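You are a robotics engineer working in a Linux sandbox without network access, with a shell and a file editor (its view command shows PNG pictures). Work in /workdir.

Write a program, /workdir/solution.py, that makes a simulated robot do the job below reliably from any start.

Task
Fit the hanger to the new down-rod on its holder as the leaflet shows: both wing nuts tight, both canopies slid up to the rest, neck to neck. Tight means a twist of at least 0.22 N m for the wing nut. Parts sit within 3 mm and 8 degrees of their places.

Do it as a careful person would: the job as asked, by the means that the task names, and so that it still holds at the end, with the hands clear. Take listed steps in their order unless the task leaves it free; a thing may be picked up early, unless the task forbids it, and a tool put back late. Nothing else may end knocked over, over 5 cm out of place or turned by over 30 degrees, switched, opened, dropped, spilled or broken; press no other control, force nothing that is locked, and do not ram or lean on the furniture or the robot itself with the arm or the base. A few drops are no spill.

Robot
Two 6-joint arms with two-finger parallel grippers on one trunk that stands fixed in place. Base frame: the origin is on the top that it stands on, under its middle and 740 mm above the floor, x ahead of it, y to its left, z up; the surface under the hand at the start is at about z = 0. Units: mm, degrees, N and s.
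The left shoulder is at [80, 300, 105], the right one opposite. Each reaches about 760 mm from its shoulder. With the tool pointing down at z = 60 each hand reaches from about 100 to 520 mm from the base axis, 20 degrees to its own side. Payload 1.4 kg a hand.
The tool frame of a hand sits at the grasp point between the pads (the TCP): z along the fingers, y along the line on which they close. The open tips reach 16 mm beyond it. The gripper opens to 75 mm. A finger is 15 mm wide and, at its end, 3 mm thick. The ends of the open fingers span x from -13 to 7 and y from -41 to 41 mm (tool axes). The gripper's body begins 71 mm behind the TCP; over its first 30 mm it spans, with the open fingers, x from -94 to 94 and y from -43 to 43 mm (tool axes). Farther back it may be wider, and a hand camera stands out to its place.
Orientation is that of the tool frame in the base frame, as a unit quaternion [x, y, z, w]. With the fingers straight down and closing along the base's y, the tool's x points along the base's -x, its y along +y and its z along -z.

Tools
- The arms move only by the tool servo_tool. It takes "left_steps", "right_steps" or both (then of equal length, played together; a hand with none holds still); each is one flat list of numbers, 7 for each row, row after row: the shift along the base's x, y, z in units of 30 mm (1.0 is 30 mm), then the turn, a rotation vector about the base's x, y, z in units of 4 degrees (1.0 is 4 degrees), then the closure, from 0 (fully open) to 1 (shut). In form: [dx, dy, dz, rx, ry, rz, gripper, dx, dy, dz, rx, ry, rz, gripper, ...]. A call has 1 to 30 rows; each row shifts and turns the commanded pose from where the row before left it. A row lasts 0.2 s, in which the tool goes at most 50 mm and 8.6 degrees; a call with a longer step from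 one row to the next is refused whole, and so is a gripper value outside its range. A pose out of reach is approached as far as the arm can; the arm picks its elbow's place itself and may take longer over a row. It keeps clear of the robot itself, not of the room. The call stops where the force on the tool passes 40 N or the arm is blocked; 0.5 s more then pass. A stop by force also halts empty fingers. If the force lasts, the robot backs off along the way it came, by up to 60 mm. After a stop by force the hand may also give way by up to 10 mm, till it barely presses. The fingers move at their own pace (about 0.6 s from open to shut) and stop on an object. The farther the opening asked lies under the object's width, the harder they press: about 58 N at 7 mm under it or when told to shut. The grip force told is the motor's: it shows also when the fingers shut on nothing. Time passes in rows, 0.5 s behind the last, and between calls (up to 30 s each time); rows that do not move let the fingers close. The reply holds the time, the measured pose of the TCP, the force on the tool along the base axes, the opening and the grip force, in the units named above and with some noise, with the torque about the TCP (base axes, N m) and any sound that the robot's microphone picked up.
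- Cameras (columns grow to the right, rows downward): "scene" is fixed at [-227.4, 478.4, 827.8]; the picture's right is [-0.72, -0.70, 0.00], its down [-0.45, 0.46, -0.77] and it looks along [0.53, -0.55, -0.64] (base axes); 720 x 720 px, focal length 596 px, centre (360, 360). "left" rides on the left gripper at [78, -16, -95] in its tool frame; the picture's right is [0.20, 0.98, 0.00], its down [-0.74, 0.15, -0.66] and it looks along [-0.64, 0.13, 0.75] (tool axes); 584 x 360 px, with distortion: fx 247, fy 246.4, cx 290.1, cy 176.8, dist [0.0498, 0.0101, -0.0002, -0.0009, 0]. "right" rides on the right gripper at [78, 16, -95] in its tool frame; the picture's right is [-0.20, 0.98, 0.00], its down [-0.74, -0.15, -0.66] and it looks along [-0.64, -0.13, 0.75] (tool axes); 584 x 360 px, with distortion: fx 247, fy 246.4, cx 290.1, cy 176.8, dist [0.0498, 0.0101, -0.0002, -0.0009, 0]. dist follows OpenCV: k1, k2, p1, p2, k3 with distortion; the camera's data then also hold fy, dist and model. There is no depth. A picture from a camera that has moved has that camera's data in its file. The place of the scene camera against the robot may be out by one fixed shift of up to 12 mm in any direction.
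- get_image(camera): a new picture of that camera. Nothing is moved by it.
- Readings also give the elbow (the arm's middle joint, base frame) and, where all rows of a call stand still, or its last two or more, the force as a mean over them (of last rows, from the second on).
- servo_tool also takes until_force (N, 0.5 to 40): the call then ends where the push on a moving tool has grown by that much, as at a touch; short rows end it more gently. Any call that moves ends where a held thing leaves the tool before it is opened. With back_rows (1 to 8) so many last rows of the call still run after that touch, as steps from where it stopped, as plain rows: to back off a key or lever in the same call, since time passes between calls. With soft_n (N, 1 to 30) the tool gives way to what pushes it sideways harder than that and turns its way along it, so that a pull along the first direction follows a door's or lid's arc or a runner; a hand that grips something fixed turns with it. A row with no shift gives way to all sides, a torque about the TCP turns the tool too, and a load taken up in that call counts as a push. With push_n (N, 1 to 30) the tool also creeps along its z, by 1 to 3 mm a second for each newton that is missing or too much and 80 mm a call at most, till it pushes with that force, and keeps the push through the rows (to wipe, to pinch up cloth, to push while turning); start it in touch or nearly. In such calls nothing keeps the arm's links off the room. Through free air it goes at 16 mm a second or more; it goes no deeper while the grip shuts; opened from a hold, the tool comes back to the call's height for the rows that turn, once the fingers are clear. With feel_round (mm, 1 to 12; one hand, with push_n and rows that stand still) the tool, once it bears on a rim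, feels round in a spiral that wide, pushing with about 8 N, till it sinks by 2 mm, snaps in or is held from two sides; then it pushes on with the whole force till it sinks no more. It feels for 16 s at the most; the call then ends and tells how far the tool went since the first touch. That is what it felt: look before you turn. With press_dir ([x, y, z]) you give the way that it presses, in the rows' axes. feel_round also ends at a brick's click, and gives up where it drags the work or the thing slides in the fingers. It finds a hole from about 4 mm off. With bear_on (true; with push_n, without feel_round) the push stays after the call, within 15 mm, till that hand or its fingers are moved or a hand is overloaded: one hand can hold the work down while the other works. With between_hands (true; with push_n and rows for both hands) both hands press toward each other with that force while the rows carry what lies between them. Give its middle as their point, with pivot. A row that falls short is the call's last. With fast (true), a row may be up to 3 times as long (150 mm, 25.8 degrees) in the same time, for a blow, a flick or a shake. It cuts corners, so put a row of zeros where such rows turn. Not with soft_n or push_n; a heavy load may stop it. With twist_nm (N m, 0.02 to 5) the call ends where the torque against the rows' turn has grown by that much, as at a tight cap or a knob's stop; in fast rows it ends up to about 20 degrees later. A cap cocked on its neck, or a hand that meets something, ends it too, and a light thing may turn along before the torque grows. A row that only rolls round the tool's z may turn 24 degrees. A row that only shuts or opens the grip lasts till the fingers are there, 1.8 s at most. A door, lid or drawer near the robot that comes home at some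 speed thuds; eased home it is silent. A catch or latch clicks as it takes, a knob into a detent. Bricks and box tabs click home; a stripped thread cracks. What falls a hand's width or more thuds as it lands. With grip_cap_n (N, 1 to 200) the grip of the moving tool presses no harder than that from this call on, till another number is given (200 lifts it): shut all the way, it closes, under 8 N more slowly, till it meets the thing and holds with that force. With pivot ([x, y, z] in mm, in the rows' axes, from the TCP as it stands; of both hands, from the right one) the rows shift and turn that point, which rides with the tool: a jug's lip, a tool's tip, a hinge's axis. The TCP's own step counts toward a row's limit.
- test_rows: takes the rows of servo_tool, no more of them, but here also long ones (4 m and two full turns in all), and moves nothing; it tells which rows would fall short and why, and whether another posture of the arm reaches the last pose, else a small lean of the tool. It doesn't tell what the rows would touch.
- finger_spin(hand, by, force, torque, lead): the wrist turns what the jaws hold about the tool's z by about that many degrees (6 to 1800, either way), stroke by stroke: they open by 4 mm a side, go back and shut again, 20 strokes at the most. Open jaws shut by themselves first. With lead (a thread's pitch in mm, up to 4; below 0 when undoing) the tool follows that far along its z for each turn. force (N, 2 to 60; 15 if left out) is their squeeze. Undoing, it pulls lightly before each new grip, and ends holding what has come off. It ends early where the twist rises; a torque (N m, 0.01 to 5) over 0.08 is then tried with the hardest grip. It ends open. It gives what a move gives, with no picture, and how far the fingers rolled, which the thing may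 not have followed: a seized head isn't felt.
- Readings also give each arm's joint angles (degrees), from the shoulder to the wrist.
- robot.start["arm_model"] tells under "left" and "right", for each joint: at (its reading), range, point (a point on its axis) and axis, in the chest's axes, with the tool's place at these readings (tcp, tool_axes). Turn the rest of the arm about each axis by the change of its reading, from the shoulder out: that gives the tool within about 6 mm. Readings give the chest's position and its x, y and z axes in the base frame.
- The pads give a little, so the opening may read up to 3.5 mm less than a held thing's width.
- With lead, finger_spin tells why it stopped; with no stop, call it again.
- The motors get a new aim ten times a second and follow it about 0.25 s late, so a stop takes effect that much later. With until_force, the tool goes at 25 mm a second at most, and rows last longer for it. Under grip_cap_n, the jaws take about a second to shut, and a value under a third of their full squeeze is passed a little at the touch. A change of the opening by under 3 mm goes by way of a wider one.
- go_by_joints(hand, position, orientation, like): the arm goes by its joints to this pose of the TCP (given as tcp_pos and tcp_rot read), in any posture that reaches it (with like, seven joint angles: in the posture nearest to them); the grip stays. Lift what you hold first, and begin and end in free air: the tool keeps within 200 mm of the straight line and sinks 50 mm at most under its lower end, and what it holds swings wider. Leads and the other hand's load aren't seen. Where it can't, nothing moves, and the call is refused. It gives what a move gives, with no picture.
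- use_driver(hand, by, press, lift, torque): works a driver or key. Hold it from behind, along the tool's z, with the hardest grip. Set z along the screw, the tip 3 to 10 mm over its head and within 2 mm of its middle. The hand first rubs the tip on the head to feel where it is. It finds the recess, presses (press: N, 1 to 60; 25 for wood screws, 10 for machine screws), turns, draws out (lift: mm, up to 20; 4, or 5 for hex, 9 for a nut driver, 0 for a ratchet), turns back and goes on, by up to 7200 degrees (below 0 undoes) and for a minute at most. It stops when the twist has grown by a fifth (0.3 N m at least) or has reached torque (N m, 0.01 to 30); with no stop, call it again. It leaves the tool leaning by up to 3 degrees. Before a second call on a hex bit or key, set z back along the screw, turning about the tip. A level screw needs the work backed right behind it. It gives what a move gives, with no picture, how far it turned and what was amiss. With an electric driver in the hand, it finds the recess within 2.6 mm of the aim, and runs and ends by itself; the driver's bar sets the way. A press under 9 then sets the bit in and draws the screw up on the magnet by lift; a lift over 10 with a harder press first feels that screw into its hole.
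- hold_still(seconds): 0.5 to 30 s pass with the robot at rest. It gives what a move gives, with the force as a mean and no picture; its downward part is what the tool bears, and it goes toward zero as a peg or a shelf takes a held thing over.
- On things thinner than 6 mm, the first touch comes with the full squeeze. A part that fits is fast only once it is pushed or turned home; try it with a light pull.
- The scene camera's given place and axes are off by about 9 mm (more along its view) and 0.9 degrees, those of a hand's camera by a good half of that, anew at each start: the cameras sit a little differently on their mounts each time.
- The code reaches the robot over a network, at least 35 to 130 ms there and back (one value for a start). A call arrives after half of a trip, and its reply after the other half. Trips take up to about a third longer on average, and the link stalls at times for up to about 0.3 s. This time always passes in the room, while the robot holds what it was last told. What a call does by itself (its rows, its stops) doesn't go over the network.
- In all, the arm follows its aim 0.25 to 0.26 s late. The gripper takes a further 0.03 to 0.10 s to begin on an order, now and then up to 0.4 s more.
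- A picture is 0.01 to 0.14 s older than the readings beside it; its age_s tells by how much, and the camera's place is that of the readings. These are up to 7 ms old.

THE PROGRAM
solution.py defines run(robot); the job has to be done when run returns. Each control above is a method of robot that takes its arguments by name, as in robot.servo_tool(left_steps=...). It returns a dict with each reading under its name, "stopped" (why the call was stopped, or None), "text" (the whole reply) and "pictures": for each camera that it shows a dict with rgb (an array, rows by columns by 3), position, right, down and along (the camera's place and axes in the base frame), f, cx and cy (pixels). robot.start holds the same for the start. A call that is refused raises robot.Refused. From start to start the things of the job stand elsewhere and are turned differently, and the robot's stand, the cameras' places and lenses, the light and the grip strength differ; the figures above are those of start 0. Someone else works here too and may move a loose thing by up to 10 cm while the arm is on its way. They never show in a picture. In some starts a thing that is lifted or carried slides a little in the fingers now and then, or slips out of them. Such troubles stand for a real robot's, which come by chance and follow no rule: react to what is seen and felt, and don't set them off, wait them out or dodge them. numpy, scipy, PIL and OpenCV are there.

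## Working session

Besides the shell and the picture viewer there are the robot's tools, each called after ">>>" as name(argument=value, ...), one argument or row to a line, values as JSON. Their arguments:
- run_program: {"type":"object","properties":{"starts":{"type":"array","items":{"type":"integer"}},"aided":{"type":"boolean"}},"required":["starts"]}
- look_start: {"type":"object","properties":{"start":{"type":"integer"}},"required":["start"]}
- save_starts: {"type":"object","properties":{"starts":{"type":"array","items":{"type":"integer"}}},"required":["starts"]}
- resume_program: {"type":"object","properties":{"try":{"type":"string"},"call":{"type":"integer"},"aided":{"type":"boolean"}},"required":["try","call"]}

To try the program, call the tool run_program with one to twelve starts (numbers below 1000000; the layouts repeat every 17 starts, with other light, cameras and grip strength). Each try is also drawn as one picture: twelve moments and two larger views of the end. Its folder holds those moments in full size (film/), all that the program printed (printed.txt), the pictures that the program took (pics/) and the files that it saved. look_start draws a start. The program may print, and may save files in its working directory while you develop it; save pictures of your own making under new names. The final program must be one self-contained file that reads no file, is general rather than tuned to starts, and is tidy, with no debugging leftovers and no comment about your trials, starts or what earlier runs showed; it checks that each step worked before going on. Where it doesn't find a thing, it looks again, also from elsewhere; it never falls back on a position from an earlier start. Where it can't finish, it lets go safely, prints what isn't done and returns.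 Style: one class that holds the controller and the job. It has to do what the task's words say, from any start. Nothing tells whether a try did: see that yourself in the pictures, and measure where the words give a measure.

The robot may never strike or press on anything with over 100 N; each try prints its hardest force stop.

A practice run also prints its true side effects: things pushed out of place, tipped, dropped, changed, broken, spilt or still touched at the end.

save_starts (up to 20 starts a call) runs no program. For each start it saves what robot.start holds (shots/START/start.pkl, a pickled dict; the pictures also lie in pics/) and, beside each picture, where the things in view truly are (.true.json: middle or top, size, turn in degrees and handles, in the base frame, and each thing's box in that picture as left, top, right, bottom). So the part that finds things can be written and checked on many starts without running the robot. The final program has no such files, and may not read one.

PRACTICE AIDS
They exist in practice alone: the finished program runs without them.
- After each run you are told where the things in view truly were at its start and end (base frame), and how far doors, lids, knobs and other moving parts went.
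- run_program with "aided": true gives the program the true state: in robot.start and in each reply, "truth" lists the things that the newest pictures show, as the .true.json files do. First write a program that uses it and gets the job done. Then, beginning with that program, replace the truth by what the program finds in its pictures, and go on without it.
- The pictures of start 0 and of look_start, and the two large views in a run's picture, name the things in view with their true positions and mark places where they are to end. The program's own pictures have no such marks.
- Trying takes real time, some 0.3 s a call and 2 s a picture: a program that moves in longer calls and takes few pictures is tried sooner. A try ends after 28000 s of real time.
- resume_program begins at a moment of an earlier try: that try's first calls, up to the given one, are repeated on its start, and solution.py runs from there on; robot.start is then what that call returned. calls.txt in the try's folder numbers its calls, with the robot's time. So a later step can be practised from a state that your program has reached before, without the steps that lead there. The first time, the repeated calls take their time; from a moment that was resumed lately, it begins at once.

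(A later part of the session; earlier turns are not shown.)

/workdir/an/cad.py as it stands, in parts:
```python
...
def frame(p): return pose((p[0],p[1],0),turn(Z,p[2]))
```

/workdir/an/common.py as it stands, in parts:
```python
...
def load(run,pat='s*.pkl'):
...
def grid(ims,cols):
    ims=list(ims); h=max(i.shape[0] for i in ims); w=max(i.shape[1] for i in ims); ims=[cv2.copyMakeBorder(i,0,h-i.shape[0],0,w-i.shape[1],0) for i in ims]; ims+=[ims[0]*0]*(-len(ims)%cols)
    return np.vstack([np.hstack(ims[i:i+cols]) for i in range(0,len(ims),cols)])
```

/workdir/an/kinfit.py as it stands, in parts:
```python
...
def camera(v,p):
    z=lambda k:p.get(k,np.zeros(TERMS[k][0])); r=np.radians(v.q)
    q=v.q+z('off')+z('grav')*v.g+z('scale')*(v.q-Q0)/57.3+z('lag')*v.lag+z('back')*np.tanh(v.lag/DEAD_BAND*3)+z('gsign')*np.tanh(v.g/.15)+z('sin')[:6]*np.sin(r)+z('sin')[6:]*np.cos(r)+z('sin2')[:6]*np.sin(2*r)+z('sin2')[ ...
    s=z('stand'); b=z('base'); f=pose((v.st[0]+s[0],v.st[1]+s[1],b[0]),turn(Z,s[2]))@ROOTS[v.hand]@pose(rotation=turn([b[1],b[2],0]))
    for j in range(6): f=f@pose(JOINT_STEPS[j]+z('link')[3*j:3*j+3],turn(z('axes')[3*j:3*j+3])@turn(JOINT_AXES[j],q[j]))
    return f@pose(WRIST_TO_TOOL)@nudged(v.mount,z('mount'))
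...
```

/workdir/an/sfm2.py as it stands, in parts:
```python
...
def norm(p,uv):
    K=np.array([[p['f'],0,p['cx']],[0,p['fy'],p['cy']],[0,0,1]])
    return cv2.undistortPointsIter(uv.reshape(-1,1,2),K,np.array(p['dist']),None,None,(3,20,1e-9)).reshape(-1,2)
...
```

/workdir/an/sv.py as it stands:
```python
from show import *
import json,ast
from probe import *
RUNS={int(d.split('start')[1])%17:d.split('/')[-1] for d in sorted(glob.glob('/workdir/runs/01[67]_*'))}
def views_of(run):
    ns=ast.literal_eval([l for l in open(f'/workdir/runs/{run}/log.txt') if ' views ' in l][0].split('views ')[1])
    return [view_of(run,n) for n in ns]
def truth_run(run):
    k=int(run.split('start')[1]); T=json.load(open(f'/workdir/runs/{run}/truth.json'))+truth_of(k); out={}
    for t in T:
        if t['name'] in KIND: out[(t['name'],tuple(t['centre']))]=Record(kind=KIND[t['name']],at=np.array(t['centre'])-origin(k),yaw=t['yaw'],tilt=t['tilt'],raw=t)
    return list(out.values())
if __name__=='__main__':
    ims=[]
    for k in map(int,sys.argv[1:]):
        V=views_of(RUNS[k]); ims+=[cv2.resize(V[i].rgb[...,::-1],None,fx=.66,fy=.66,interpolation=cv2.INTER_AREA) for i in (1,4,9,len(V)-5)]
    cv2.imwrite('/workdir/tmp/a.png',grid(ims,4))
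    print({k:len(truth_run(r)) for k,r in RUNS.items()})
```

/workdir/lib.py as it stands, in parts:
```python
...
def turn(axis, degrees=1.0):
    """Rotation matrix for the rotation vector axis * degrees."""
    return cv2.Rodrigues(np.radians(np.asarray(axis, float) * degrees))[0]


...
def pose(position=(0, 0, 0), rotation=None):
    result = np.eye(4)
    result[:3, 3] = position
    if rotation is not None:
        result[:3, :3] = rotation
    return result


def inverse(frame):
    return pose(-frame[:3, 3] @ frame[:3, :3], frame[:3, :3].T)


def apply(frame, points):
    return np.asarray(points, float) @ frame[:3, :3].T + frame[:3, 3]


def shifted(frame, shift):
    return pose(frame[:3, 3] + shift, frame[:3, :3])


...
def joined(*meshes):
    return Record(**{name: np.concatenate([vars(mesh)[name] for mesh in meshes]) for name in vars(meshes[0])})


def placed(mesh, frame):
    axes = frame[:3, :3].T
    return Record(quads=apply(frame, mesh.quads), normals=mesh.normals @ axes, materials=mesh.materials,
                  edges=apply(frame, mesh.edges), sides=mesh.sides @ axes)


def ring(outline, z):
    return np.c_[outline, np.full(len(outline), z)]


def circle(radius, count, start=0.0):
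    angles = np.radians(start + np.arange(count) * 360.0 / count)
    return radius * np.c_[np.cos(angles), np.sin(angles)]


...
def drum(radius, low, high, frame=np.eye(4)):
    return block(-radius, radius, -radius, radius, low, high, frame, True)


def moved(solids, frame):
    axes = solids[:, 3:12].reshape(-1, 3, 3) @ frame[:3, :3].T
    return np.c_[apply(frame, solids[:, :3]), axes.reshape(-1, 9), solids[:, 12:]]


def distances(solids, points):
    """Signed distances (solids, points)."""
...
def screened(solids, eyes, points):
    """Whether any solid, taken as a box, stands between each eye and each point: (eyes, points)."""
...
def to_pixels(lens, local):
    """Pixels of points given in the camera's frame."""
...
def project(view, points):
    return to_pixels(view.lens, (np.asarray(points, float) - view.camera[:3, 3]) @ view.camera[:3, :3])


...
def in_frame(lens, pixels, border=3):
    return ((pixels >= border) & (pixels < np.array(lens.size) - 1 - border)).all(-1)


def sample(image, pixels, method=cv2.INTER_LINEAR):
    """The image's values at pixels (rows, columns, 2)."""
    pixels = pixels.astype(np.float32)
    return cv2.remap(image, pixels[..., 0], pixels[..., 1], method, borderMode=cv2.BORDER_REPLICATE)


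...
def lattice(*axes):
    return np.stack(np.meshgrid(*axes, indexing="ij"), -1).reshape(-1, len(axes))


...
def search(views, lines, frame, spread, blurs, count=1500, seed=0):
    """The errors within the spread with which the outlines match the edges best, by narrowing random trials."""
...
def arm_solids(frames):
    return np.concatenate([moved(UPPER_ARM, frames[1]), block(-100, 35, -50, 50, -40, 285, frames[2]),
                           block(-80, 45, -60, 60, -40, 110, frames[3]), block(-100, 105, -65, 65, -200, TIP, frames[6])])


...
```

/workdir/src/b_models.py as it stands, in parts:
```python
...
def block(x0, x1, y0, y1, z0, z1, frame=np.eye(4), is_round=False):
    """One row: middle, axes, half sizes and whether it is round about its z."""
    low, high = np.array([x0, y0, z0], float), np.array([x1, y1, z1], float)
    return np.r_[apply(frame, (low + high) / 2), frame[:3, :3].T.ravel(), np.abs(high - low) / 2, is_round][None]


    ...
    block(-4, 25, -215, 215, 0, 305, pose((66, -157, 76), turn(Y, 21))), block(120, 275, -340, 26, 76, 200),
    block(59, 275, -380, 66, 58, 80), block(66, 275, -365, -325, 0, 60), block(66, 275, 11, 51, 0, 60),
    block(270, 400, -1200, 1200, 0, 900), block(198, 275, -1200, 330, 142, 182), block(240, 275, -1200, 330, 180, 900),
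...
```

View /workdir/tmp/a.png

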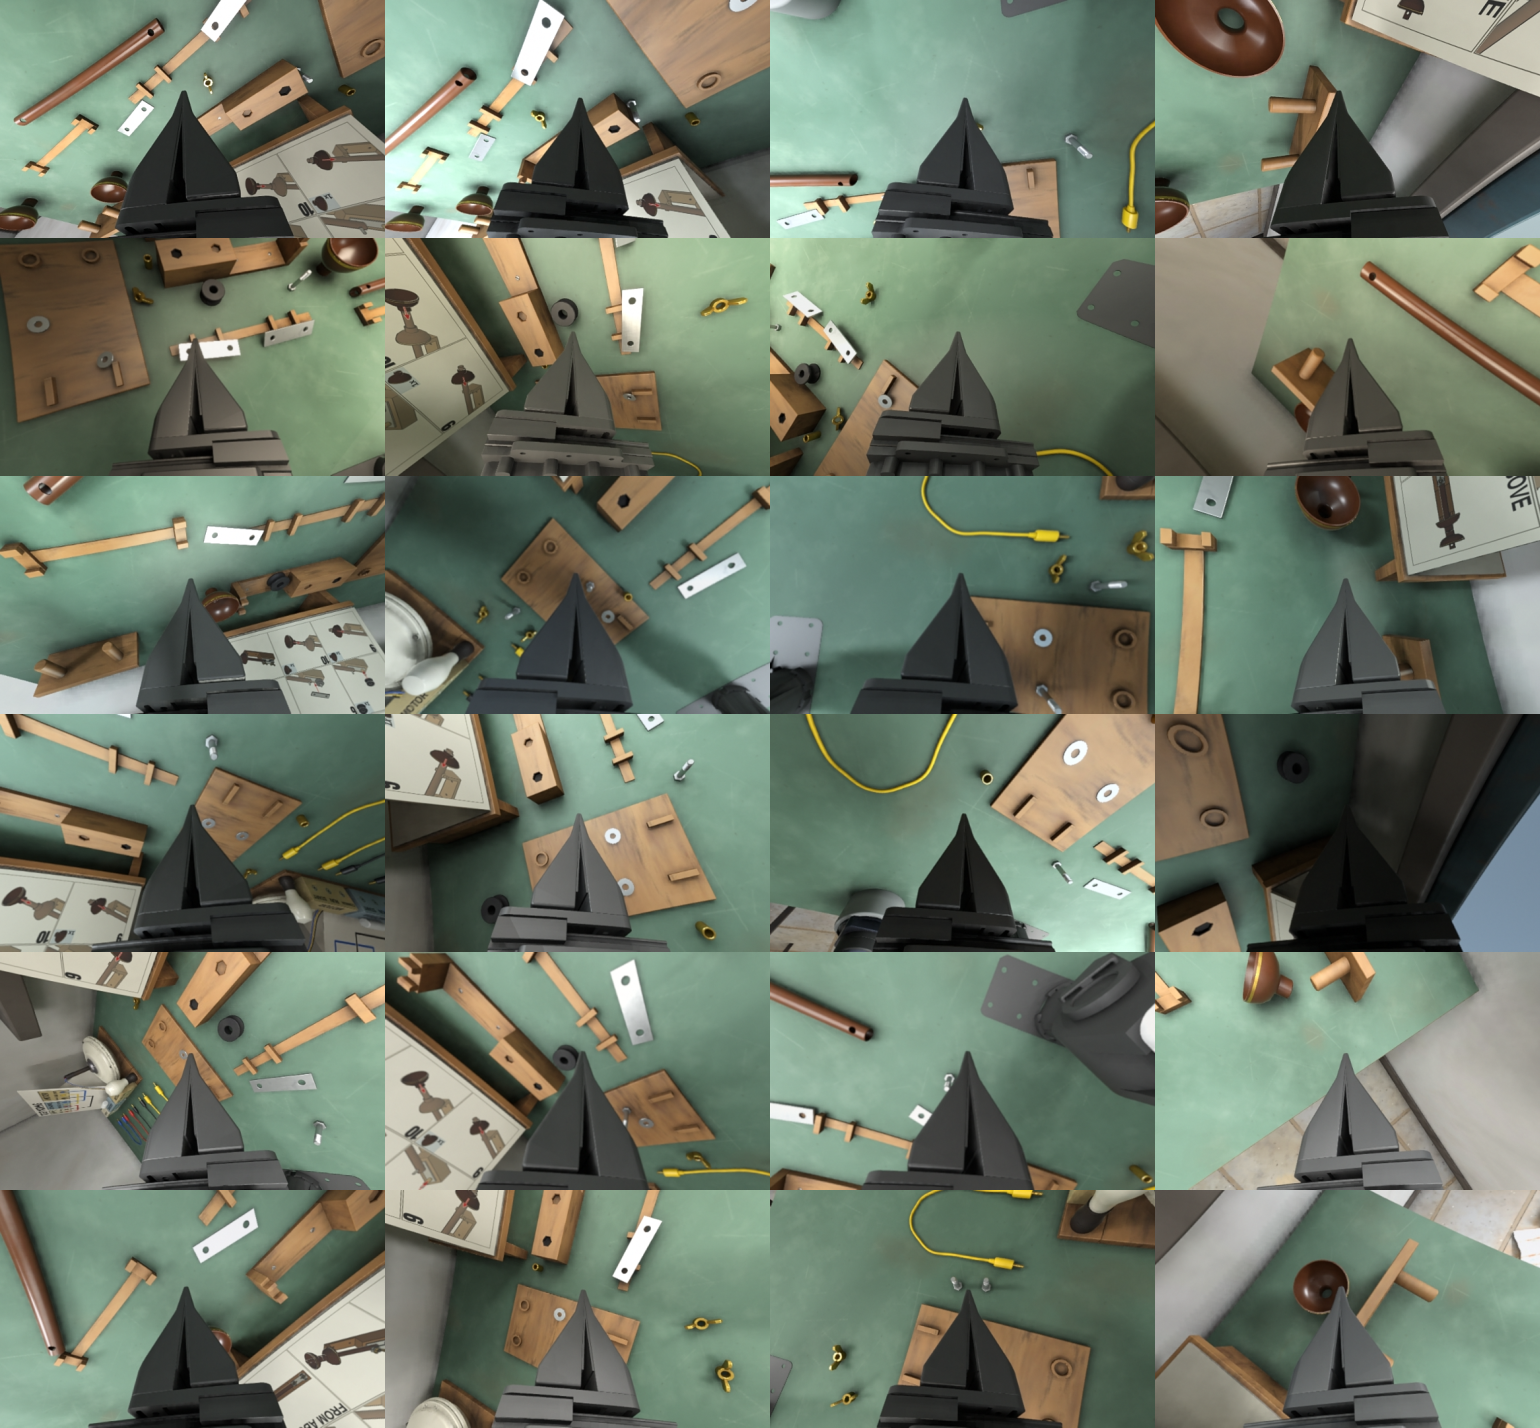

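```bash
cd /workdir && cat > src/c_w_finding.py <<'EOF'
# --------------------------------------------------------------------------
# Finding loose parts by their colours
# --------------------------------------------------------------------------

MAT_MESH = box(-470, 262, -755, 375, -1, 0, MAT)


def solid_mesh(solids):
    """Boxes round the solids."""
    return joined(*[placed(box(*np.repeat(solid[12:15], 2) * ([-1, 1] * 3), OTHER),
                           pose(solid[:3], solid[3:12].reshape(3, 3).T)) for solid in solids])


def flat_view(view):
    """The view without its lens's distortion."""
    lens = Record(**{**vars(view.lens), "warp": np.zeros(5)})
    rays = np.dstack([(np.dstack(np.meshgrid(*map(np.arange, lens.size))) + 0.5 - lens.centre) / lens.focal,
                      np.ones(lens.size[::-1])])
    pixels = to_pixels(view.lens, 10 * rays)
    hidden = sample(view.hidden, pixels, cv2.INTER_NEAREST) | ~in_frame(view.lens, pixels, 0)
    return Record(rgb=sample(view.rgb, pixels), lens=lens, camera=view.camera, hidden=hidden)


def paint(image, view, mesh):
    """Paint the materials of the mesh's faces into a view without distortion."""
    local = placed(mesh, inverse(view.camera))
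    front = (np.einsum("ij,ij->i", local.normals, local.quads[:, 0]) < 0) & (local.quads[..., 2].max(1) > 10)
    for quad, material in zip(local.quads[front], local.materials[front]):
        if quad[:, 2].min() < 10:
            quad = np.linspace(quad, np.roll(quad, -1, 0), 200, axis=1).reshape(-1, 3)
            quad = quad[quad[:, 2] > 10]
        if len(quad):
            cv2.fillConvexPoly(image, np.round(to_pixels(view.lens, quad) * 8).astype(np.int32), int(material), shift=3)
    return image


def log_colours(rgb):
    """For each pixel its redness, blueness and brightness, as logarithms."""
    logs = np.log(cv2.GaussianBlur(rgb.astype(np.float32), (0, 0), 0.8) + 6)
    return cv2.transform(logs, np.array([[1, -1, 0], [0, -1, 1], [0.3, 0.6, 0.1]]))
EOF
cat > an/col1.py <<'EOF'
from sv import *
D={m:[] for m in range(6)}; rng=np.random.default_rng(0); t0=time.time(); MW=[]
for k,run in RUNS.items():
    T=truth_run(run)
    for v in views_of(run):
        f=flat_view(v); lab=np.full(f.rgb.shape[:2],OTHER,np.uint8); paint(lab,f,MAT_MESH); b=placed(BENCH_MESH,np.eye(4)); paint(lab,f,b)
        for t in T:
            plain=t.tilt in ((90,) if t.kind is CANOPY else (0,1))
            m=placed(t.kind.mesh,pose(t.at,turn(Z,t.yaw))) if plain else solid_mesh(drum(t.kind.radius,-20,20,pose(t.at)))
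            paint(lab,f,m)
        paint(lab,f,solid_mesh(np.r_[ROOM_SOLIDS,moved(ROBOT_SOLIDS,v.stand),arm_solids(v.links['left'])[:2],arm_solids(v.links['right'])[:2]])); lab[f.hidden>0]=OTHER
        C=log_colours(f.rgb); er=lambda m,n: cv2.erode((lab==m).astype(np.uint8),np.ones((n,n)))>0
        mat=er(MAT,9)
        if mat.sum()<2000: continue
        ref=np.median(C[mat],0); w=cv2.GaussianBlur(cv2.resize(mat.astype(np.float32),None,fx=.125,fy=.125,interpolation=cv2.INTER_AREA),(0,0),4)+1e-6
        loc=cv2.resize(cv2.GaussianBlur(cv2.resize(mat*C[...,2],None,fx=.125,fy=.125,interpolation=cv2.INTER_AREA),(0,0),4)/w,f.lens.size)
        R=C-ref; R[...,2]=C[...,2]-loc
        if er(WOOD,5).sum()>1000: MW.append(np.r_[k,v.hand=='left',ref,np.median(C[er(WOOD,5)],0)-ref])
        for m in range(6):
            p=R[er(m,(9,5,3,3,5,5)[m])]
            if len(p): D[m].append(p[rng.integers(len(p),size=min(len(p),60))])
print(time.time()-t0); MW=np.array(MW)
for k in range(0,17,2):
    for h in (0,1): q=MW[(MW[:,0]==k)&(MW[:,1]==h)][:,2:]; print(k,h,q.mean(0),q.std(0))
im=np.full((600,1200,3),255,np.uint8); cols=[(0,160,0),(0,128,255),(255,0,0),(0,200,200),(0,0,0),(0,0,200)]
P=np.concatenate([np.c_[np.concatenate(D[m])[rng.integers(sum(map(len,D[m])),size=4000)],np.full(4000,m)] for m in range(6)]); rng.shuffle(P)
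for u,w,y,m in P:
    cv2.circle(im,(int(100+u*300),int(200-w*300)),1,cols[int(m)],-1); cv2.circle(im,(int(700+u*300),int(250-y*150)),1,cols[int(m)],-1)
for g in np.arange(-1,1.6,.5): cv2.putText(im,str(g),(int(100+g*300),595),0,.4,0); cv2.putText(im,str(g),(0,int(200-g*300)),0,.4,0); cv2.putText(im,str(g),(600,int(250-g*150)),0,.4,0)
cv2.imwrite('/workdir/tmp/a.png',im)
for m in range(6): p=np.concatenate(D[m]); print(m,len(p),*np.percentile(p,[5,25,50,75,95],axis=0).T)
EOF
cd an && python col1.py
```

```text
197.14671516418457
0 0 [-0.19 -0.13  5.06  0.41 -0.18 -0.07] [0.02 0.01 0.16 0.04 0.06 0.26]
0 1 [-0.23 -0.1   4.76  0.43 -0.16  0.21] [0.01 0.01 0.33 0.02 0.03 0.27]
2 0 [-0.13 -0.23  4.89  0.4  -0.17 -0.11] [0.02 0.01 0.21 0.05 0.05 0.27]
2 1 [-0.19 -0.21  4.69  0.42 -0.12  0.13] [0.03 0.01 0.31 0.02 0.03 0.24]
4 0 [-0.13 -0.14  5.3   0.35 -0.21 -0.34] [0.02 0.02 0.14 0.04 0.08 0.56]
4 1 [-0.17 -0.12  4.83  0.38 -0.14  0.24] [0.03 0.01 0.49 0.07 0.11 0.41]
6 0 [-0.21 -0.11  4.93  0.45 -0.19 -0.14] [0.01 0.   0.16 0.02 0.03 0.29]
6 1 [-0.21 -0.11  4.7   0.45 -0.15  0.13] [0.01 0.01 0.25 0.02 0.02 0.23]
8 0 [-0.2  -0.14  5.08  0.44 -0.2  -0.02] [0.01 0.   0.08 0.03 0.04 0.22]
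8 1 [-0.21 -0.14  4.78  0.45 -0.17  0.1 ] [0.01 0.01 0.28 0.03 0.05 0.33]
10 0 [-0.19 -0.15  4.86  0.45 -0.2  -0.06] [0.01 0.02 0.31 0.05 0.06 0.26]
10 1 [-0.24 -0.16  4.43  0.49 -0.19  0.17] [0.01 0.01 0.07 0.01 0.01 0.05]
12 0 [-0.17 -0.16  4.93  0.47 -0.21 -0.03] [0.01 0.01 0.11 0.02 0.04 0.16]
12 1 [-0.19 -0.13  4.76  0.46 -0.18  0.15] [0.01 0.02 0.22 0.02 0.04 0.25]
14 0 [-0.24 -0.1   5.24  0.38 -0.2  -0.2 ] [0.03 0.02 0.17 0.08 0.12 0.48]
14 1 [-0.19 -0.13  4.77  0.38 -0.1   0.29] [0.04 0.01 0.42 0.04 0.1  0.27]
16 0 [-0.16 -0.19  4.78  0.49 -0.25 -0.32] [0.01 0.01 0.3  0.03 0.05 0.41]
16 1 [-0.17 -0.2   4.59  0.48 -0.17 -0.06] [0.   0.01 0.32 0.03 0.05 0.29]
0 30120 [-0.04 -0.01  0.    0.02  0.07] [-0.03 -0.01  0.    0.01  0.04] [-0.13 -0.02  0.01  0.03  0.09]
1 27815 [0.29 0.4  0.44 0.48 0.52] [-0.34 -0.24 -0.18 -0.12 -0.03] [-0.82 -0.08  0.14  0.28  0.54]
2 17964 [0.1  0.16 0.19 0.21 0.25] [0.05 0.1  0.12 0.14 0.17] [-0.22  0.08  0.29  0.5   0.79]
3 12405 [0.17 0.28 0.35 0.42 0.57] [-0.98 -0.72 -0.55 -0.39 -0.12] [-0.97 -0.53 -0.22  0.11  0.56]
4 6609 [0.14 0.19 0.21 0.22 0.25] [0.06 0.11 0.13 0.15 0.18] [-1.93 -1.08 -0.7  -0.51 -0.22]
5 17066 [0.22 0.43 0.56 0.66 0.75] [-0.39 -0.27 -0.18 -0.07  0.06] [-1.48 -0.89 -0.55 -0.28  0.11]
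```

View /workdir/tmp/a.png

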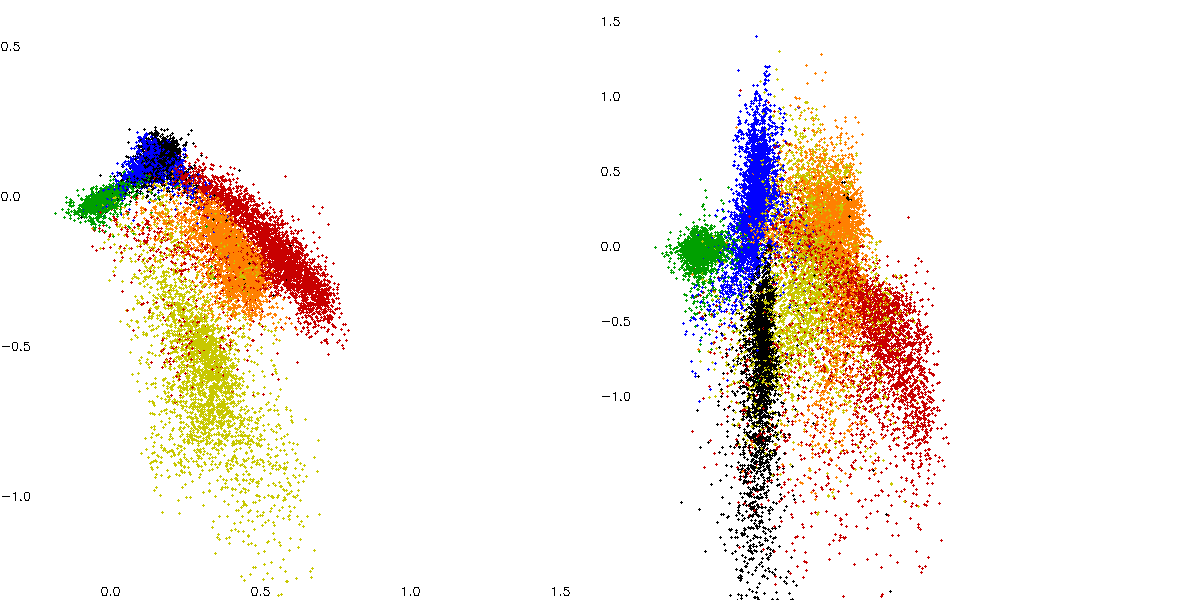

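```bash
cd /workdir && cat >> src/c_w_finding.py <<'EOF'


# For each material its redness, blueness and brightness against the mat: the ends of their range, and their scatter.
SHADES = {MAT: [(-0.04, -0.02, 0.1), (0.05, 0.03, -0.2), (0.035, 0.025, 0.45)],
          WOOD: [(0.3, -0.04, 0), (0.5, -0.33, 0), (0.045, 0.045, 0.7)],
          OTHER: [(0, 0, 0), (0.44, -0.18, 0), (0.05, 0.06, 0.7)],
          STEEL: [(0.15, 0.1, -0.1), (0.2, 0.13, 0.8), (0.04, 0.04, 0.25)],
          BRASS: [(0.25, -0.3, 0), (0.45, -1.3, -0.3), (0.09, 0.09, 0.7)],
          RUBBER: [(0.2, 0.13, -0.5), (0.2, 0.13, -2), (0.04, 0.04, 0.2)],
          BROWN: [(0.36, 0.03, -0.2), (0.75, -0.38, -1.1), (0.05, 0.06, 0.45)]}
PART_MATERIALS = (STEEL, BRASS, RUBBER, BROWN)
CELL = 2.5
LEVELS = np.array([1.5, 6, 11, 17, 25, 35, 47])


def likeness(colours, material):
    start, end, scatter = np.array(SHADES[material], np.float32)
    along, offset = (end - start) / scatter, (colours - start) / scatter
    offset -= np.clip(offset @ along / (along @ along), 0, 1)[..., None] * along
    return 1 / (1 + np.einsum("...i,...i", offset, offset) / 4) ** 3


def material_chances(view):
    """For a view without distortion: how surely each pixel shows each part material, and where that can be told."""
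    labels = np.full(view.hidden.shape, OTHER, np.uint8)
    for mesh in (MAT_MESH, BENCH_MESH):
        paint(labels, view, mesh)
    labels[(paint(view.hidden * OTHER, view, view.screens) > 0)] = OTHER
    near = {label: cv2.dilate(np.uint8(labels == label), np.ones((7, 7))) for label in (MAT, WOOD, OTHER)}
    mat, colours = (labels == MAT) & (near[WOOD] + near[OTHER] == 0), log_colours(view.rgb)
    if mat.sum() < 1500:
        return None
    blurred = cv2.GaussianBlur(cv2.resize(np.dstack([mat * colours[..., 2], mat]), None, fx=1 / 8, fy=1 / 8,
                                          interpolation=cv2.INTER_AREA), (0, 0), 6)
    colours[..., :2] -= np.median(colours[mat], 0)[:2]
    colours[..., 2] -= cv2.resize(blurred[..., 0] / (blurred[..., 1] + 1e-20), view.lens.size)
    usual = (0.03 + near[MAT] * likeness(colours, MAT) + near[WOOD] * likeness(colours, WOOD)
             + near[MAT] * near[WOOD] * likeness(colours, OTHER))
    chances = np.dstack([likeness(colours, material) for material in PART_MATERIALS])
    return chances / (chances.sum(2) + usual)[..., None], 1 - near[OTHER]


def ground_under(points):
    """The height of the mat or the wood under each point (x, y)."""
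    solids = WOODEN_SOLIDS[WOODEN_SOLIDS[:, 11] > 0.99]
    inside = (np.abs(points[:, None, :2] - solids[:, :2]) < solids[:, 12:14]).all(2)
    return (inside * (solids[:, 2] + solids[:, 14])).max(1)


def colour_map(views, spots):
    """For a grid of cells around the spots and for levels above the ground, how surely the views show each material."""
    axes = [np.arange(low - 15, high + 15, CELL) for low, high in zip(spots.min(0)[:2], spots.max(0)[:2])]
    cells = lattice(*axes)
    cells = np.c_[cells, ground_under(cells)].astype(np.float32)
    sums, weights = np.zeros((len(cells), len(LEVELS), 4), np.float32), np.full((len(cells), len(LEVELS)), 0.25)
    walls = WOODEN_SOLIDS[(WOODEN_SOLIDS[:, 14] > 19) & (WOODEN_SOLIDS[:, 15] == 0)]
    for view in map(flat_view, views):
        found, eye = material_chances(view), view.camera[:3, 3]
        ranges = np.linalg.norm(cells - eye, axis=1)
        own = np.flatnonzero((ranges < 480) & ((cells - eye) @ view.camera[:3, 2] > 60))
        own = own[in_frame(view.lens, project(view, cells[own]), -20)]
        own = own[~screened(walls, eye[None], cells[own] + 12 * Z)[0]]
        for part in np.array_split(own, len(own) // 30000 + 1) if found and len(own) else ():
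            pixels = project(view, cells[part, None] + LEVELS[:, None] * Z)
            weight = in_frame(view.lens, pixels, 1) * sample(found[1], pixels, cv2.INTER_NEAREST)
            weight = weight * np.minimum((280 / ranges[part, None]) ** 3, 1.5)
            sums[part] += sample(found[0], pixels) * weight[..., None]
            weights[part] += weight
    shape = tuple(map(len, axes))
    return Record(cells=cells.reshape(*shape, 3), chances=(sums / weights[..., None]).reshape(*shape, len(LEVELS), 4))


def surface_points(mesh, count):
    quads, chance = mesh.quads, np.random.default_rng(0)
    areas = np.linalg.norm(np.cross(quads[:, 2] - quads[:, 0], quads[:, 3] - quads[:, 1]), axis=1)
    quads = quads[chance.choice(len(quads), count, p=areas / areas.sum())]
    a, b = chance.uniform(size=(2, count, 1))
    return (1 - a) * ((1 - b) * quads[:, 0] + b * quads[:, 1]) + a * ((1 - b) * quads[:, 3] + b * quads[:, 2])


def proposals(stock, kind, count):
    """The places where the colour map best fills a part of this kind; for each, its likeliest poses."""
    chances = stock.chances[..., PART_MATERIALS.index(kind.mesh.materials[0])]
    margin, (rows, columns) = int(kind.radius / CELL) + 2, chances.shape[:2]
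    chances = np.pad(chances.transpose(2, 0, 1).astype(np.float32), ((0, 0), (margin, margin), (margin, margin)))
    points, frames, scores, rests = surface_points(kind.mesh, 70), [], [], []
    for number, rest in enumerate(kind.rests):
        period = 360 / kind.turns if abs(rest[2, 2]) > 0.99 else 360
        for yaw in np.linspace(0, period, max(int(period * kind.radius / 450), 1), endpoint=False):
            frames.append(pose(rotation=turn(Z, yaw)) @ rest)
            x, y, z = apply(frames[-1], points).T
            steps = zip(np.abs(z[:, None] - LEVELS).argmin(1), *(np.round([x, y] / np.float32(CELL)).astype(int) + margin))
            scores.append(sum(chances[level, i:i + rows, j:j + columns] for level, i, j in steps) / len(points))
            rests.append(number)
    scores, rests, found = np.array(scores), np.array(rests), []
    best = scores.max(0)
    for _ in range(count):
        peak = np.unravel_index(best.argmax(), best.shape)
        apart = np.linalg.norm(stock.cells[..., :2] - stock.cells[peak][:2], axis=2)
        local, cells = scores[:, apart < 12], stock.cells[apart < 12]
        order = np.argsort(-local.max(1))
        picks = [k for number in set(rests) for k in order[rests[order] == number][:3 if number else 1]]
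        found.append(Record(score=best[peak], frames=[shifted(frames[k], cells[local[k].argmax()]) for k in picks],
                            scores=local.max(1)[picks]))
        best[(apart < 16) | (distances(moved(kind.solids, found[-1].frames[np.argmax(found[-1].scores)]),
                                       stock.cells.reshape(-1, 3) + 3 * Z).min(0).reshape(apart.shape) < 10)] = 0
    return found
EOF
sed -i 's/    return Record(rgb=sample(view.rgb, pixels), lens=lens, camera=view.camera, hidden=hidden)/    return Record(rgb=sample(view.rgb, pixels), lens=lens, camera=view.camera, hidden=hidden, screens=view.screens)/' src/c_w_finding.py
cat > an/det1.py <<'EOF'
from sv import *
COUNT={BOLT.name:2,STRAP.name:2,BUSH.name:1,ROD.name:1,REEL.name:1,WASHER.name:2,NUT.name:2,CANOPY.name:2}
def prep(run):
    V=views_of(run)
    for v in V: v.screens=solid_mesh(np.r_[ROOM_SOLIDS,moved(ROBOT_SOLIDS,v.stand),arm_solids(v.links[v.hand])[:2],arm_solids(v.links[HANDS[v.hand=='left']])])
    return V
def stock_of(k,fresh=False):
    f=f'/workdir/tmp/stock{k}.pk'
    if fresh or not os.path.exists(f):
        V=prep(RUNS[k]); t0=time.time(); s=colour_map(V,SPOTS); s.chances=s.chances.astype(np.float16); s.t=time.time()-t0; pickle.dump(s,open(f,'wb'))
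    s=pickle.load(open(f,'rb')); s.chances=s.chances.astype(np.float32); return s
if __name__=='__main__':
    ims=[]
    for k in map(int,[a for a in sys.argv[1:] if a.isdigit()]):
        s=stock_of(k,'fresh' in sys.argv); T=truth_run(RUNS[k]); c=s.chances[:,:,:3].max(2); t0=time.time()
        ims.append((np.clip(c@np.array([[1,1,1],[0,1,1],[1,.3,0],[0,0,1.]]),0,1)*255).astype(np.uint8)[::-1,::-1].copy()); cv2.putText(ims[-1],str(k),(5,20),0,.6,(0,255,0))
        o=[]
        for kind in (ROD,CANOPY,STRAP,REEL,WASHER,BOLT,NUT,BUSH):
            P=proposals(s,kind,7); o.append(kind.name[:4]+' '+' '.join(f'{p.score:.2f}'[1:]+('*' if any(t.kind is kind and np.linalg.norm((t.at-p.frames[np.argmax(p.scores)][:3,3])[:2])<12 for t in T) else next((t.kind.name[0].upper() for t in T if distances(moved(t.kind.solids,pose(t.at,turn(Z,t.yaw))),p.frames[0][None,:3,3]).min()<10),'')) for p in P[:COUNT[kind.name]+4]))
        print(k,round(s.t),round(time.time()-t0),' | '.join(o))
    cv2.imwrite('/workdir/tmp/a.png',grid(ims,3))
EOF
cd an && python det1.py 0 2 4 6 7 14 fresh
```

```text
0 12 2 rod .73* .37 .36 .35 .35R | cano .80C .75C .57C .56C .53C .50C | stra .76* .70* .39* .33S .33S .31S | reel .51* .17R .11R .10R .05S | wash .86S .85S .85S .81S .79 .79S | bolt .87 .86S .81 .76S .75 .74S | wing .74* .67* .52B .35C .30* .24W | bush .76* .75W .65W .36C .30W
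2 13 2 rod .70* .38R .35 .35 .35R | cano .77C .68* .56C .50C .48C .46C | stra .60* .58* .54* .50* .50S .46* | reel .52* .15R .14R .10R .09R | wash .73S .72 .70S .70* .66 .65S | bolt .83 .74S .72* .70S .66 .65 | wing .83* .77* .52B .34* .31* .30C | bush .82W .80W .72* .44W .42W
4 12 2 rod .57* .28R .27 .26 .25R | cano .75* .61C .58C .50C .48C .45C | stra .70* .62* .52 .50 .50 .47 | reel .45* .15R .15* .12R .12R | wash .80S .79S .79S .77S .74S .73* | bolt .80 .72 .67* .66 .64 .64 | wing .73* .72* .48 .41B .40C .37 | bush .79W .71W .59* .55 .42W
6 12 2 rod .74* .35R .35R .35 .34 | cano .71C .67C .65C .51C .45C .45R | stra .80* .69* .45S .38S .34S .31S | reel .64* .19R .17R .15R .14R | wash .88S .85S .84S .83S .81S .77S | bolt .87 .87 .84 .80 .79 .76 | wing .82* .61* .54B .32* .32* .31 | bush .84W .79* .69W .49W .43W
7 12 2 rod .69* .52 .47 .46C .42 | cano .81C .79C .59C .58C .53C .52C | stra .80* .79* .35S .34S .34S .32S | reel .63* .20R .19R .14R .11R | wash .90S .90S .89S .88S .88S .88S | bolt .90 .89 .82 .77 .76 .69 | wing .76* .53* .49B .31* .28 .24C | bush .78W .73* .53W .45W .37W
14 12 2 rod .58* .34 .32R .31 .29 | cano .81C .60* .60C .54C .50C .49C | stra .72* .60 .59 .57 .52 .49 | reel .41* .14R .10R .10S .10S | wash .79S .77S .77S .66* .65S .63 | bolt .79 .75 .69 .68S .66 .65 | wing .57* .47* .46B .37C .30C .30 | bush .66* .61W .51W .39C .32
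```

View /workdir/tmp/a.png

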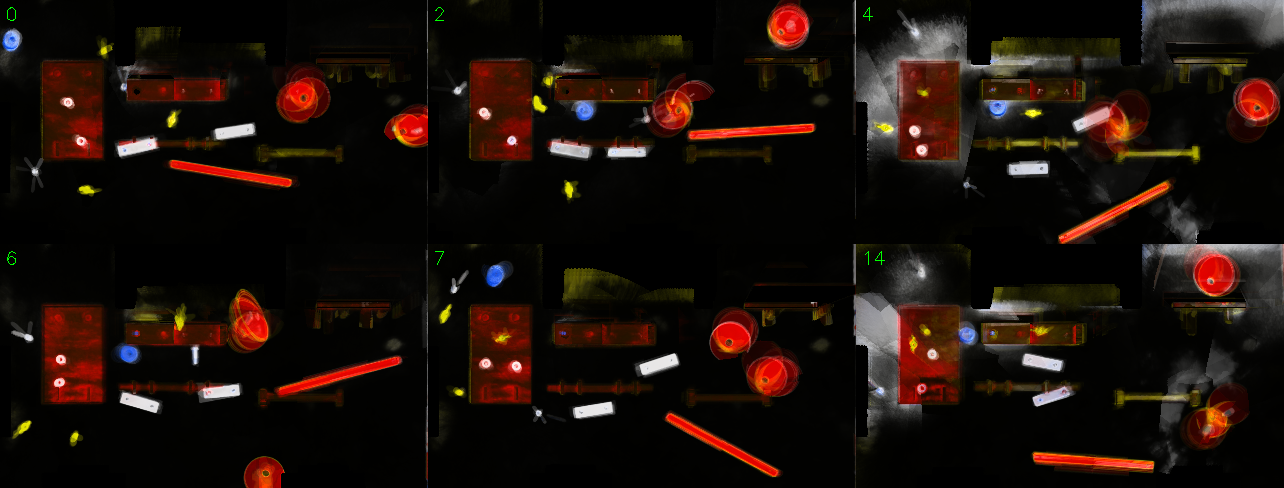

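```bash
cd /workdir && python - <<'EOF'
p='src/c_w_finding.py'; s=open(p).read()
old=s[s.index("# For each material its redness"):s.index("PART_MATERIALS =")]
s=s.replace(old,'''# For each material its redness, blueness and brightness: the ends of their range, and their scatter. Brightness counts
# against the mat nearby, and so does the mat's own colour; OTHER is the blend at an edge between mat and wood.
SHADES = {MAT: [(-0.02, -0.01, 0.05), (0.02, 0.01, -0.25), (0.03, 0.025, 0.2)],
          WOOD: [(0.09, -0.15, 0), (0.31, -0.46, 0), (0.05, 0.06, 0.7)],
          OTHER: [(-0.2, -0.13, 0), (0.24, -0.31, 0), (0.05, 0.06, 0.7)],
          STEEL: [(-0.04, -0.03, -0.1), (0, 0, 0.8), (0.04, 0.04, 0.25)],
          BRASS: [(0.05, -0.43, 0), (0.25, -1.45, -0.3), (0.09, 0.09, 0.7)],
          RUBBER: [(0, 0, -0.5), (0, 0, -2), (0.04, 0.04, 0.2)],
          BROWN: [(0.18, -0.1, -0.3), (0.55, -0.5, -1.1), (0.05, 0.06, 0.45)]}
''')
old=s[s.index("    blurred = cv2.GaussianBlur(cv2.resize(np.dstack([mat"):s.index("    chances = np.dstack([likeness")]
s=s.replace(old,'''    paled = np.interp(colours[mat, 2], (4.7, 5.2, 5.5), (1, 0.75, 0.2))
    colours[..., :2] -= np.median(colours[mat, :2] - np.outer(paled, (-0.21, -0.14)), 0)
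    weight = np.float32(mat * (0.02 + (colours[..., 0] < -0.04) * (colours[..., 1] > -0.3)))
    sums = cv2.resize(np.dstack([colours * weight[..., None], weight]), None, fx=1 / 8, fy=1 / 8, interpolation=cv2.INTER_AREA)
    sums = cv2.GaussianBlur(sums, (0, 0), 2) + 0.01 * cv2.GaussianBlur(sums, (0, 0), 10)
    nearby = cv2.resize(sums[..., :3] / (sums[..., 3:] + 1e-20), view.lens.size)
    usual = 0.03 + 2 * near[MAT] * likeness(colours - nearby, MAT)
    colours[..., 2] -= nearby[..., 2]
    usual += near[WOOD] * (2 * likeness(colours, WOOD) + near[MAT] * likeness(colours, OTHER))
''')
old=s[s.index("def proposals("):]
s=s.replace(old,'''def filled(chances, margin, points):
    """For each cell, the mean of the padded chances (levels, rows, columns) at these points from it."""
    rows, columns = np.array(chances.shape[1:]) - 2 * margin
    steps = zip(np.abs(points[:, 2:] - LEVELS).argmin(1), *(np.round(points[:, :2].T / CELL).astype(int) + margin))
    return sum(chances[level, i:i + rows, j:j + columns] for level, i, j in steps) / len(points)


def proposals(stock, kind):
    """The places where the colour map fills a part of this kind but not its surroundings, with the likeliest poses."""
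    margin, chance = int(kind.radius / CELL) + 7, np.random.default_rng(0)
    chances = stock.chances[..., PART_MATERIALS.index(kind.mesh.materials[0])].transpose(2, 0, 1)
    chances = np.pad(chances, ((0, 0), (margin, margin), (margin, margin)))
    frames, scores, rests = [], [], []
    for number, rest in enumerate(kind.rests):
        inside = apply(rest, surface_points(kind.mesh, 70))
        around = apply(rest, surface_points(kind.mesh, 2000)) + ring(circle(10, 2000), 0)
        around = around[distances(moved(kind.solids, rest), around).min(0) > 6]
        around = around[chance.integers(len(around), size=70)]
        period = 360 / kind.turns if abs(rest[2, 2]) > 0.99 else 360
        for yaw in np.linspace(0, period, max(int(period * kind.radius / 450), 1), endpoint=False):
            spin = pose(rotation=turn(Z, yaw))
            scores.append(filled(chances, margin, apply(spin, inside)) - filled(chances, margin, apply(spin, around)))
            frames.append(spin @ rest)
            rests.append(number)
    scores, rests = np.array(scores), np.array(rests)
    best = scores.max(0) * stock.free
    while best.max() > 0.04:
        peak = np.unravel_index(best.argmax(), best.shape)
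        apart = np.linalg.norm(stock.cells[..., :2] - stock.cells[peak][:2], axis=2)
        local, cells = scores[:, apart < 12], stock.cells[apart < 12]
        order = np.argsort(-local.max(1))
        picks = [k for number in range(len(kind.rests)) for k in order[rests[order] == number][:3 if number else 1]]
        yield Record(score=best[peak], frames=[shifted(frames[k], cells[local[k].argmax()]) for k in picks],
                     scores=local.max(1)[picks])
        best *= stock.free & (apart > 12 + kind.radius / 3)


def cross_out(stock, thing):
    """Take the room of a known thing out of the search."""
    gaps = distances(moved(thing.kind.solids, thing.frame), stock.cells.reshape(-1, 3) * [1, 1, 0] + thing.frame[2, 3] * Z)
    stock.free &= gaps.min(0).reshape(stock.free.shape) > 3
''')
s=s.replace("    return Record(cells=cells.reshape(*shape, 3), chances=(sums / weights[..., None]).reshape(*shape, len(LEVELS), 4))",
"    return Record(cells=cells.reshape(*shape, 3), free=np.ones(shape, bool),\n                  chances=np.float32(sums / weights[..., None]).reshape(*shape, len(LEVELS), 4))")
open(p,'w').write(s)
p='src/b_models.py'; s=open(p).read()
s=s.replace("block(59, 275, -380, 66, 58, 80)","block(55, 275, -380, 66, 58, 80)")
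open(p,'w').write(s)
p='an/det1.py'; s=open(p).read()
s=s.replace("P=proposals(s,kind,7);","P=list(islice(proposals(s,kind),6));").replace("        print(k,round(s.t)","            for t in T:\n                if t.kind is kind: cross_out(s,Record(kind=kind,frame=pose(t.at,turn(Z,t.yaw))))\n        print(k,round(s.t)").replace("COUNT[kind.name]+4","COUNT[kind.name]+2")
open(p,'w').write(s)
EOF
cd an && (python det1.py 0 1 2 3 4 5 6 7 fresh > ../tmp/o1.txt & python det1.py 8 9 10 11 12 13 14 15 16 fresh > ../tmp/o2.txt; wait; cat ../tmp/o1.txt ../tmp/o2.txt; python det1.py 2 4 5 10 13 14 >/dev/null)
```

```text
0 13 2 rod .70* .57R .53R | cano .58* .46* .34C .34C | stra .70* .56* .48S .40S | reel .29* .14* .10* | wash .59* .48* .25B .24R | bolt .45* .37* .29B .27R | wing .66* .61* .44B .30* | bush .62* .35W .29W
1 14 3 rod .66* .52R .49R | cano .41* .39* .25C .25C | stra .83* .78* .56S .54S | reel .57* .33* .13* | wash .61* .54* .30B .23S | bolt .49* .38* .28B .26 | wing .78* .77* .47B .33* | bush .68* .46W .45W
2 13 2 rod .73* .54R .53R | cano .56* .48* .38C .30C | stra .50* .49* .35S .35S | reel .35* .20* .13* | wash .64* .37* .30B .21 | bolt .58* .35* .29B .27B | wing .75* .66* .45B .37* | bush .60* .44W .36W
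3 15 3 rod .69* .53R .52R | cano .47* .34* .29C .25C | stra .70* .58* .49S .40S | reel .39* .16* .11R | wash .60* .56* .31B .20S | bolt .53* .34* .27B .23B | wing .79* .66* .46B .36* | bush .66* .35W .31W
4 13 3 rod .64* .50R .47R | cano .46* .40* .25C .24C | stra .45* .38 .34 .33S | reel .34* .16R .13* | wash .61* .61* .39 .28 | bolt .40 .38* .38* .26 | wing .66* .64* .30* .30B | bush .41* .34W .29W
5 13 3 rod .72* .55R .51R | cano .48* .40* .30C .29C | stra .73* .72* .49S .49S | reel .43* .20* .15* | wash .61* .55* .32B .23B | bolt .61* .37B .34B .32* | wing .72* .69* .38B .37* | bush .61* .53W .46W
6 14 3 rod .68* .55R .51R | cano .47C .46* .39* .35C | stra .79* .56* .53S .47S | reel .44* .23* .18* | wash .49* .44* .37B .31B | bolt .58* .56* .42B .31 | wing .77* .50B .45* .35* | bush .70* .30W .28W
7 13 3 rod .68* .54R .53R | cano .56* .56* .38C .32C | stra .79* .79* .53S .52S | reel .44* .17* .16* | wash .61* .56* .31B .28B | bolt .58* .41* .29B .27B | wing .69* .48B .39* .31* | bush .68* .40W .23WTraceback (most recent call last):
  File "/workdir/an/det1.py", line 1, in <module>
    from sv import *
  File "/workdir/an/sv.py", line 1, in <module>
    from show import *
  File "/workdir/an/show.py", line 2, in <module>
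    from common import *
  File "/workdir/an/common.py", line 6, in <module>
    np.set_printoptions(linewidth=200,suppress=True,precision=2)
    ^^
NameError: name 'np' is not defined
Traceback (most recent call last):
  File "/workdir/an/det1.py", line 19, in <module>
    P=list(islice(proposals(s,kind),6)); o.append(kind.name[:4]+' '+' '.join(f'{p.score:.2f}'[1:]+('*' if any(t.kind is kind and np.linalg.norm((t.at-p.frames[np.argmax(p.scores)][:3,3])[:2])<12 for t in T) else next((t.kind.name[0].upper() for t in T if distances(moved(t.kind.solids,pose(t.at,turn(Z,t.yaw))),p.frames[0][None,:3,3]).min()<10),'')) for p in P[:COUNT[kind.name]+2]))
  File "/workdir/lib.py", line 1040, in proposals
    best = scores.max(0) * stock.free
                           ^^^^^^^^^^
AttributeError: 'types.SimpleNamespace' object has no attribute 'free'
```

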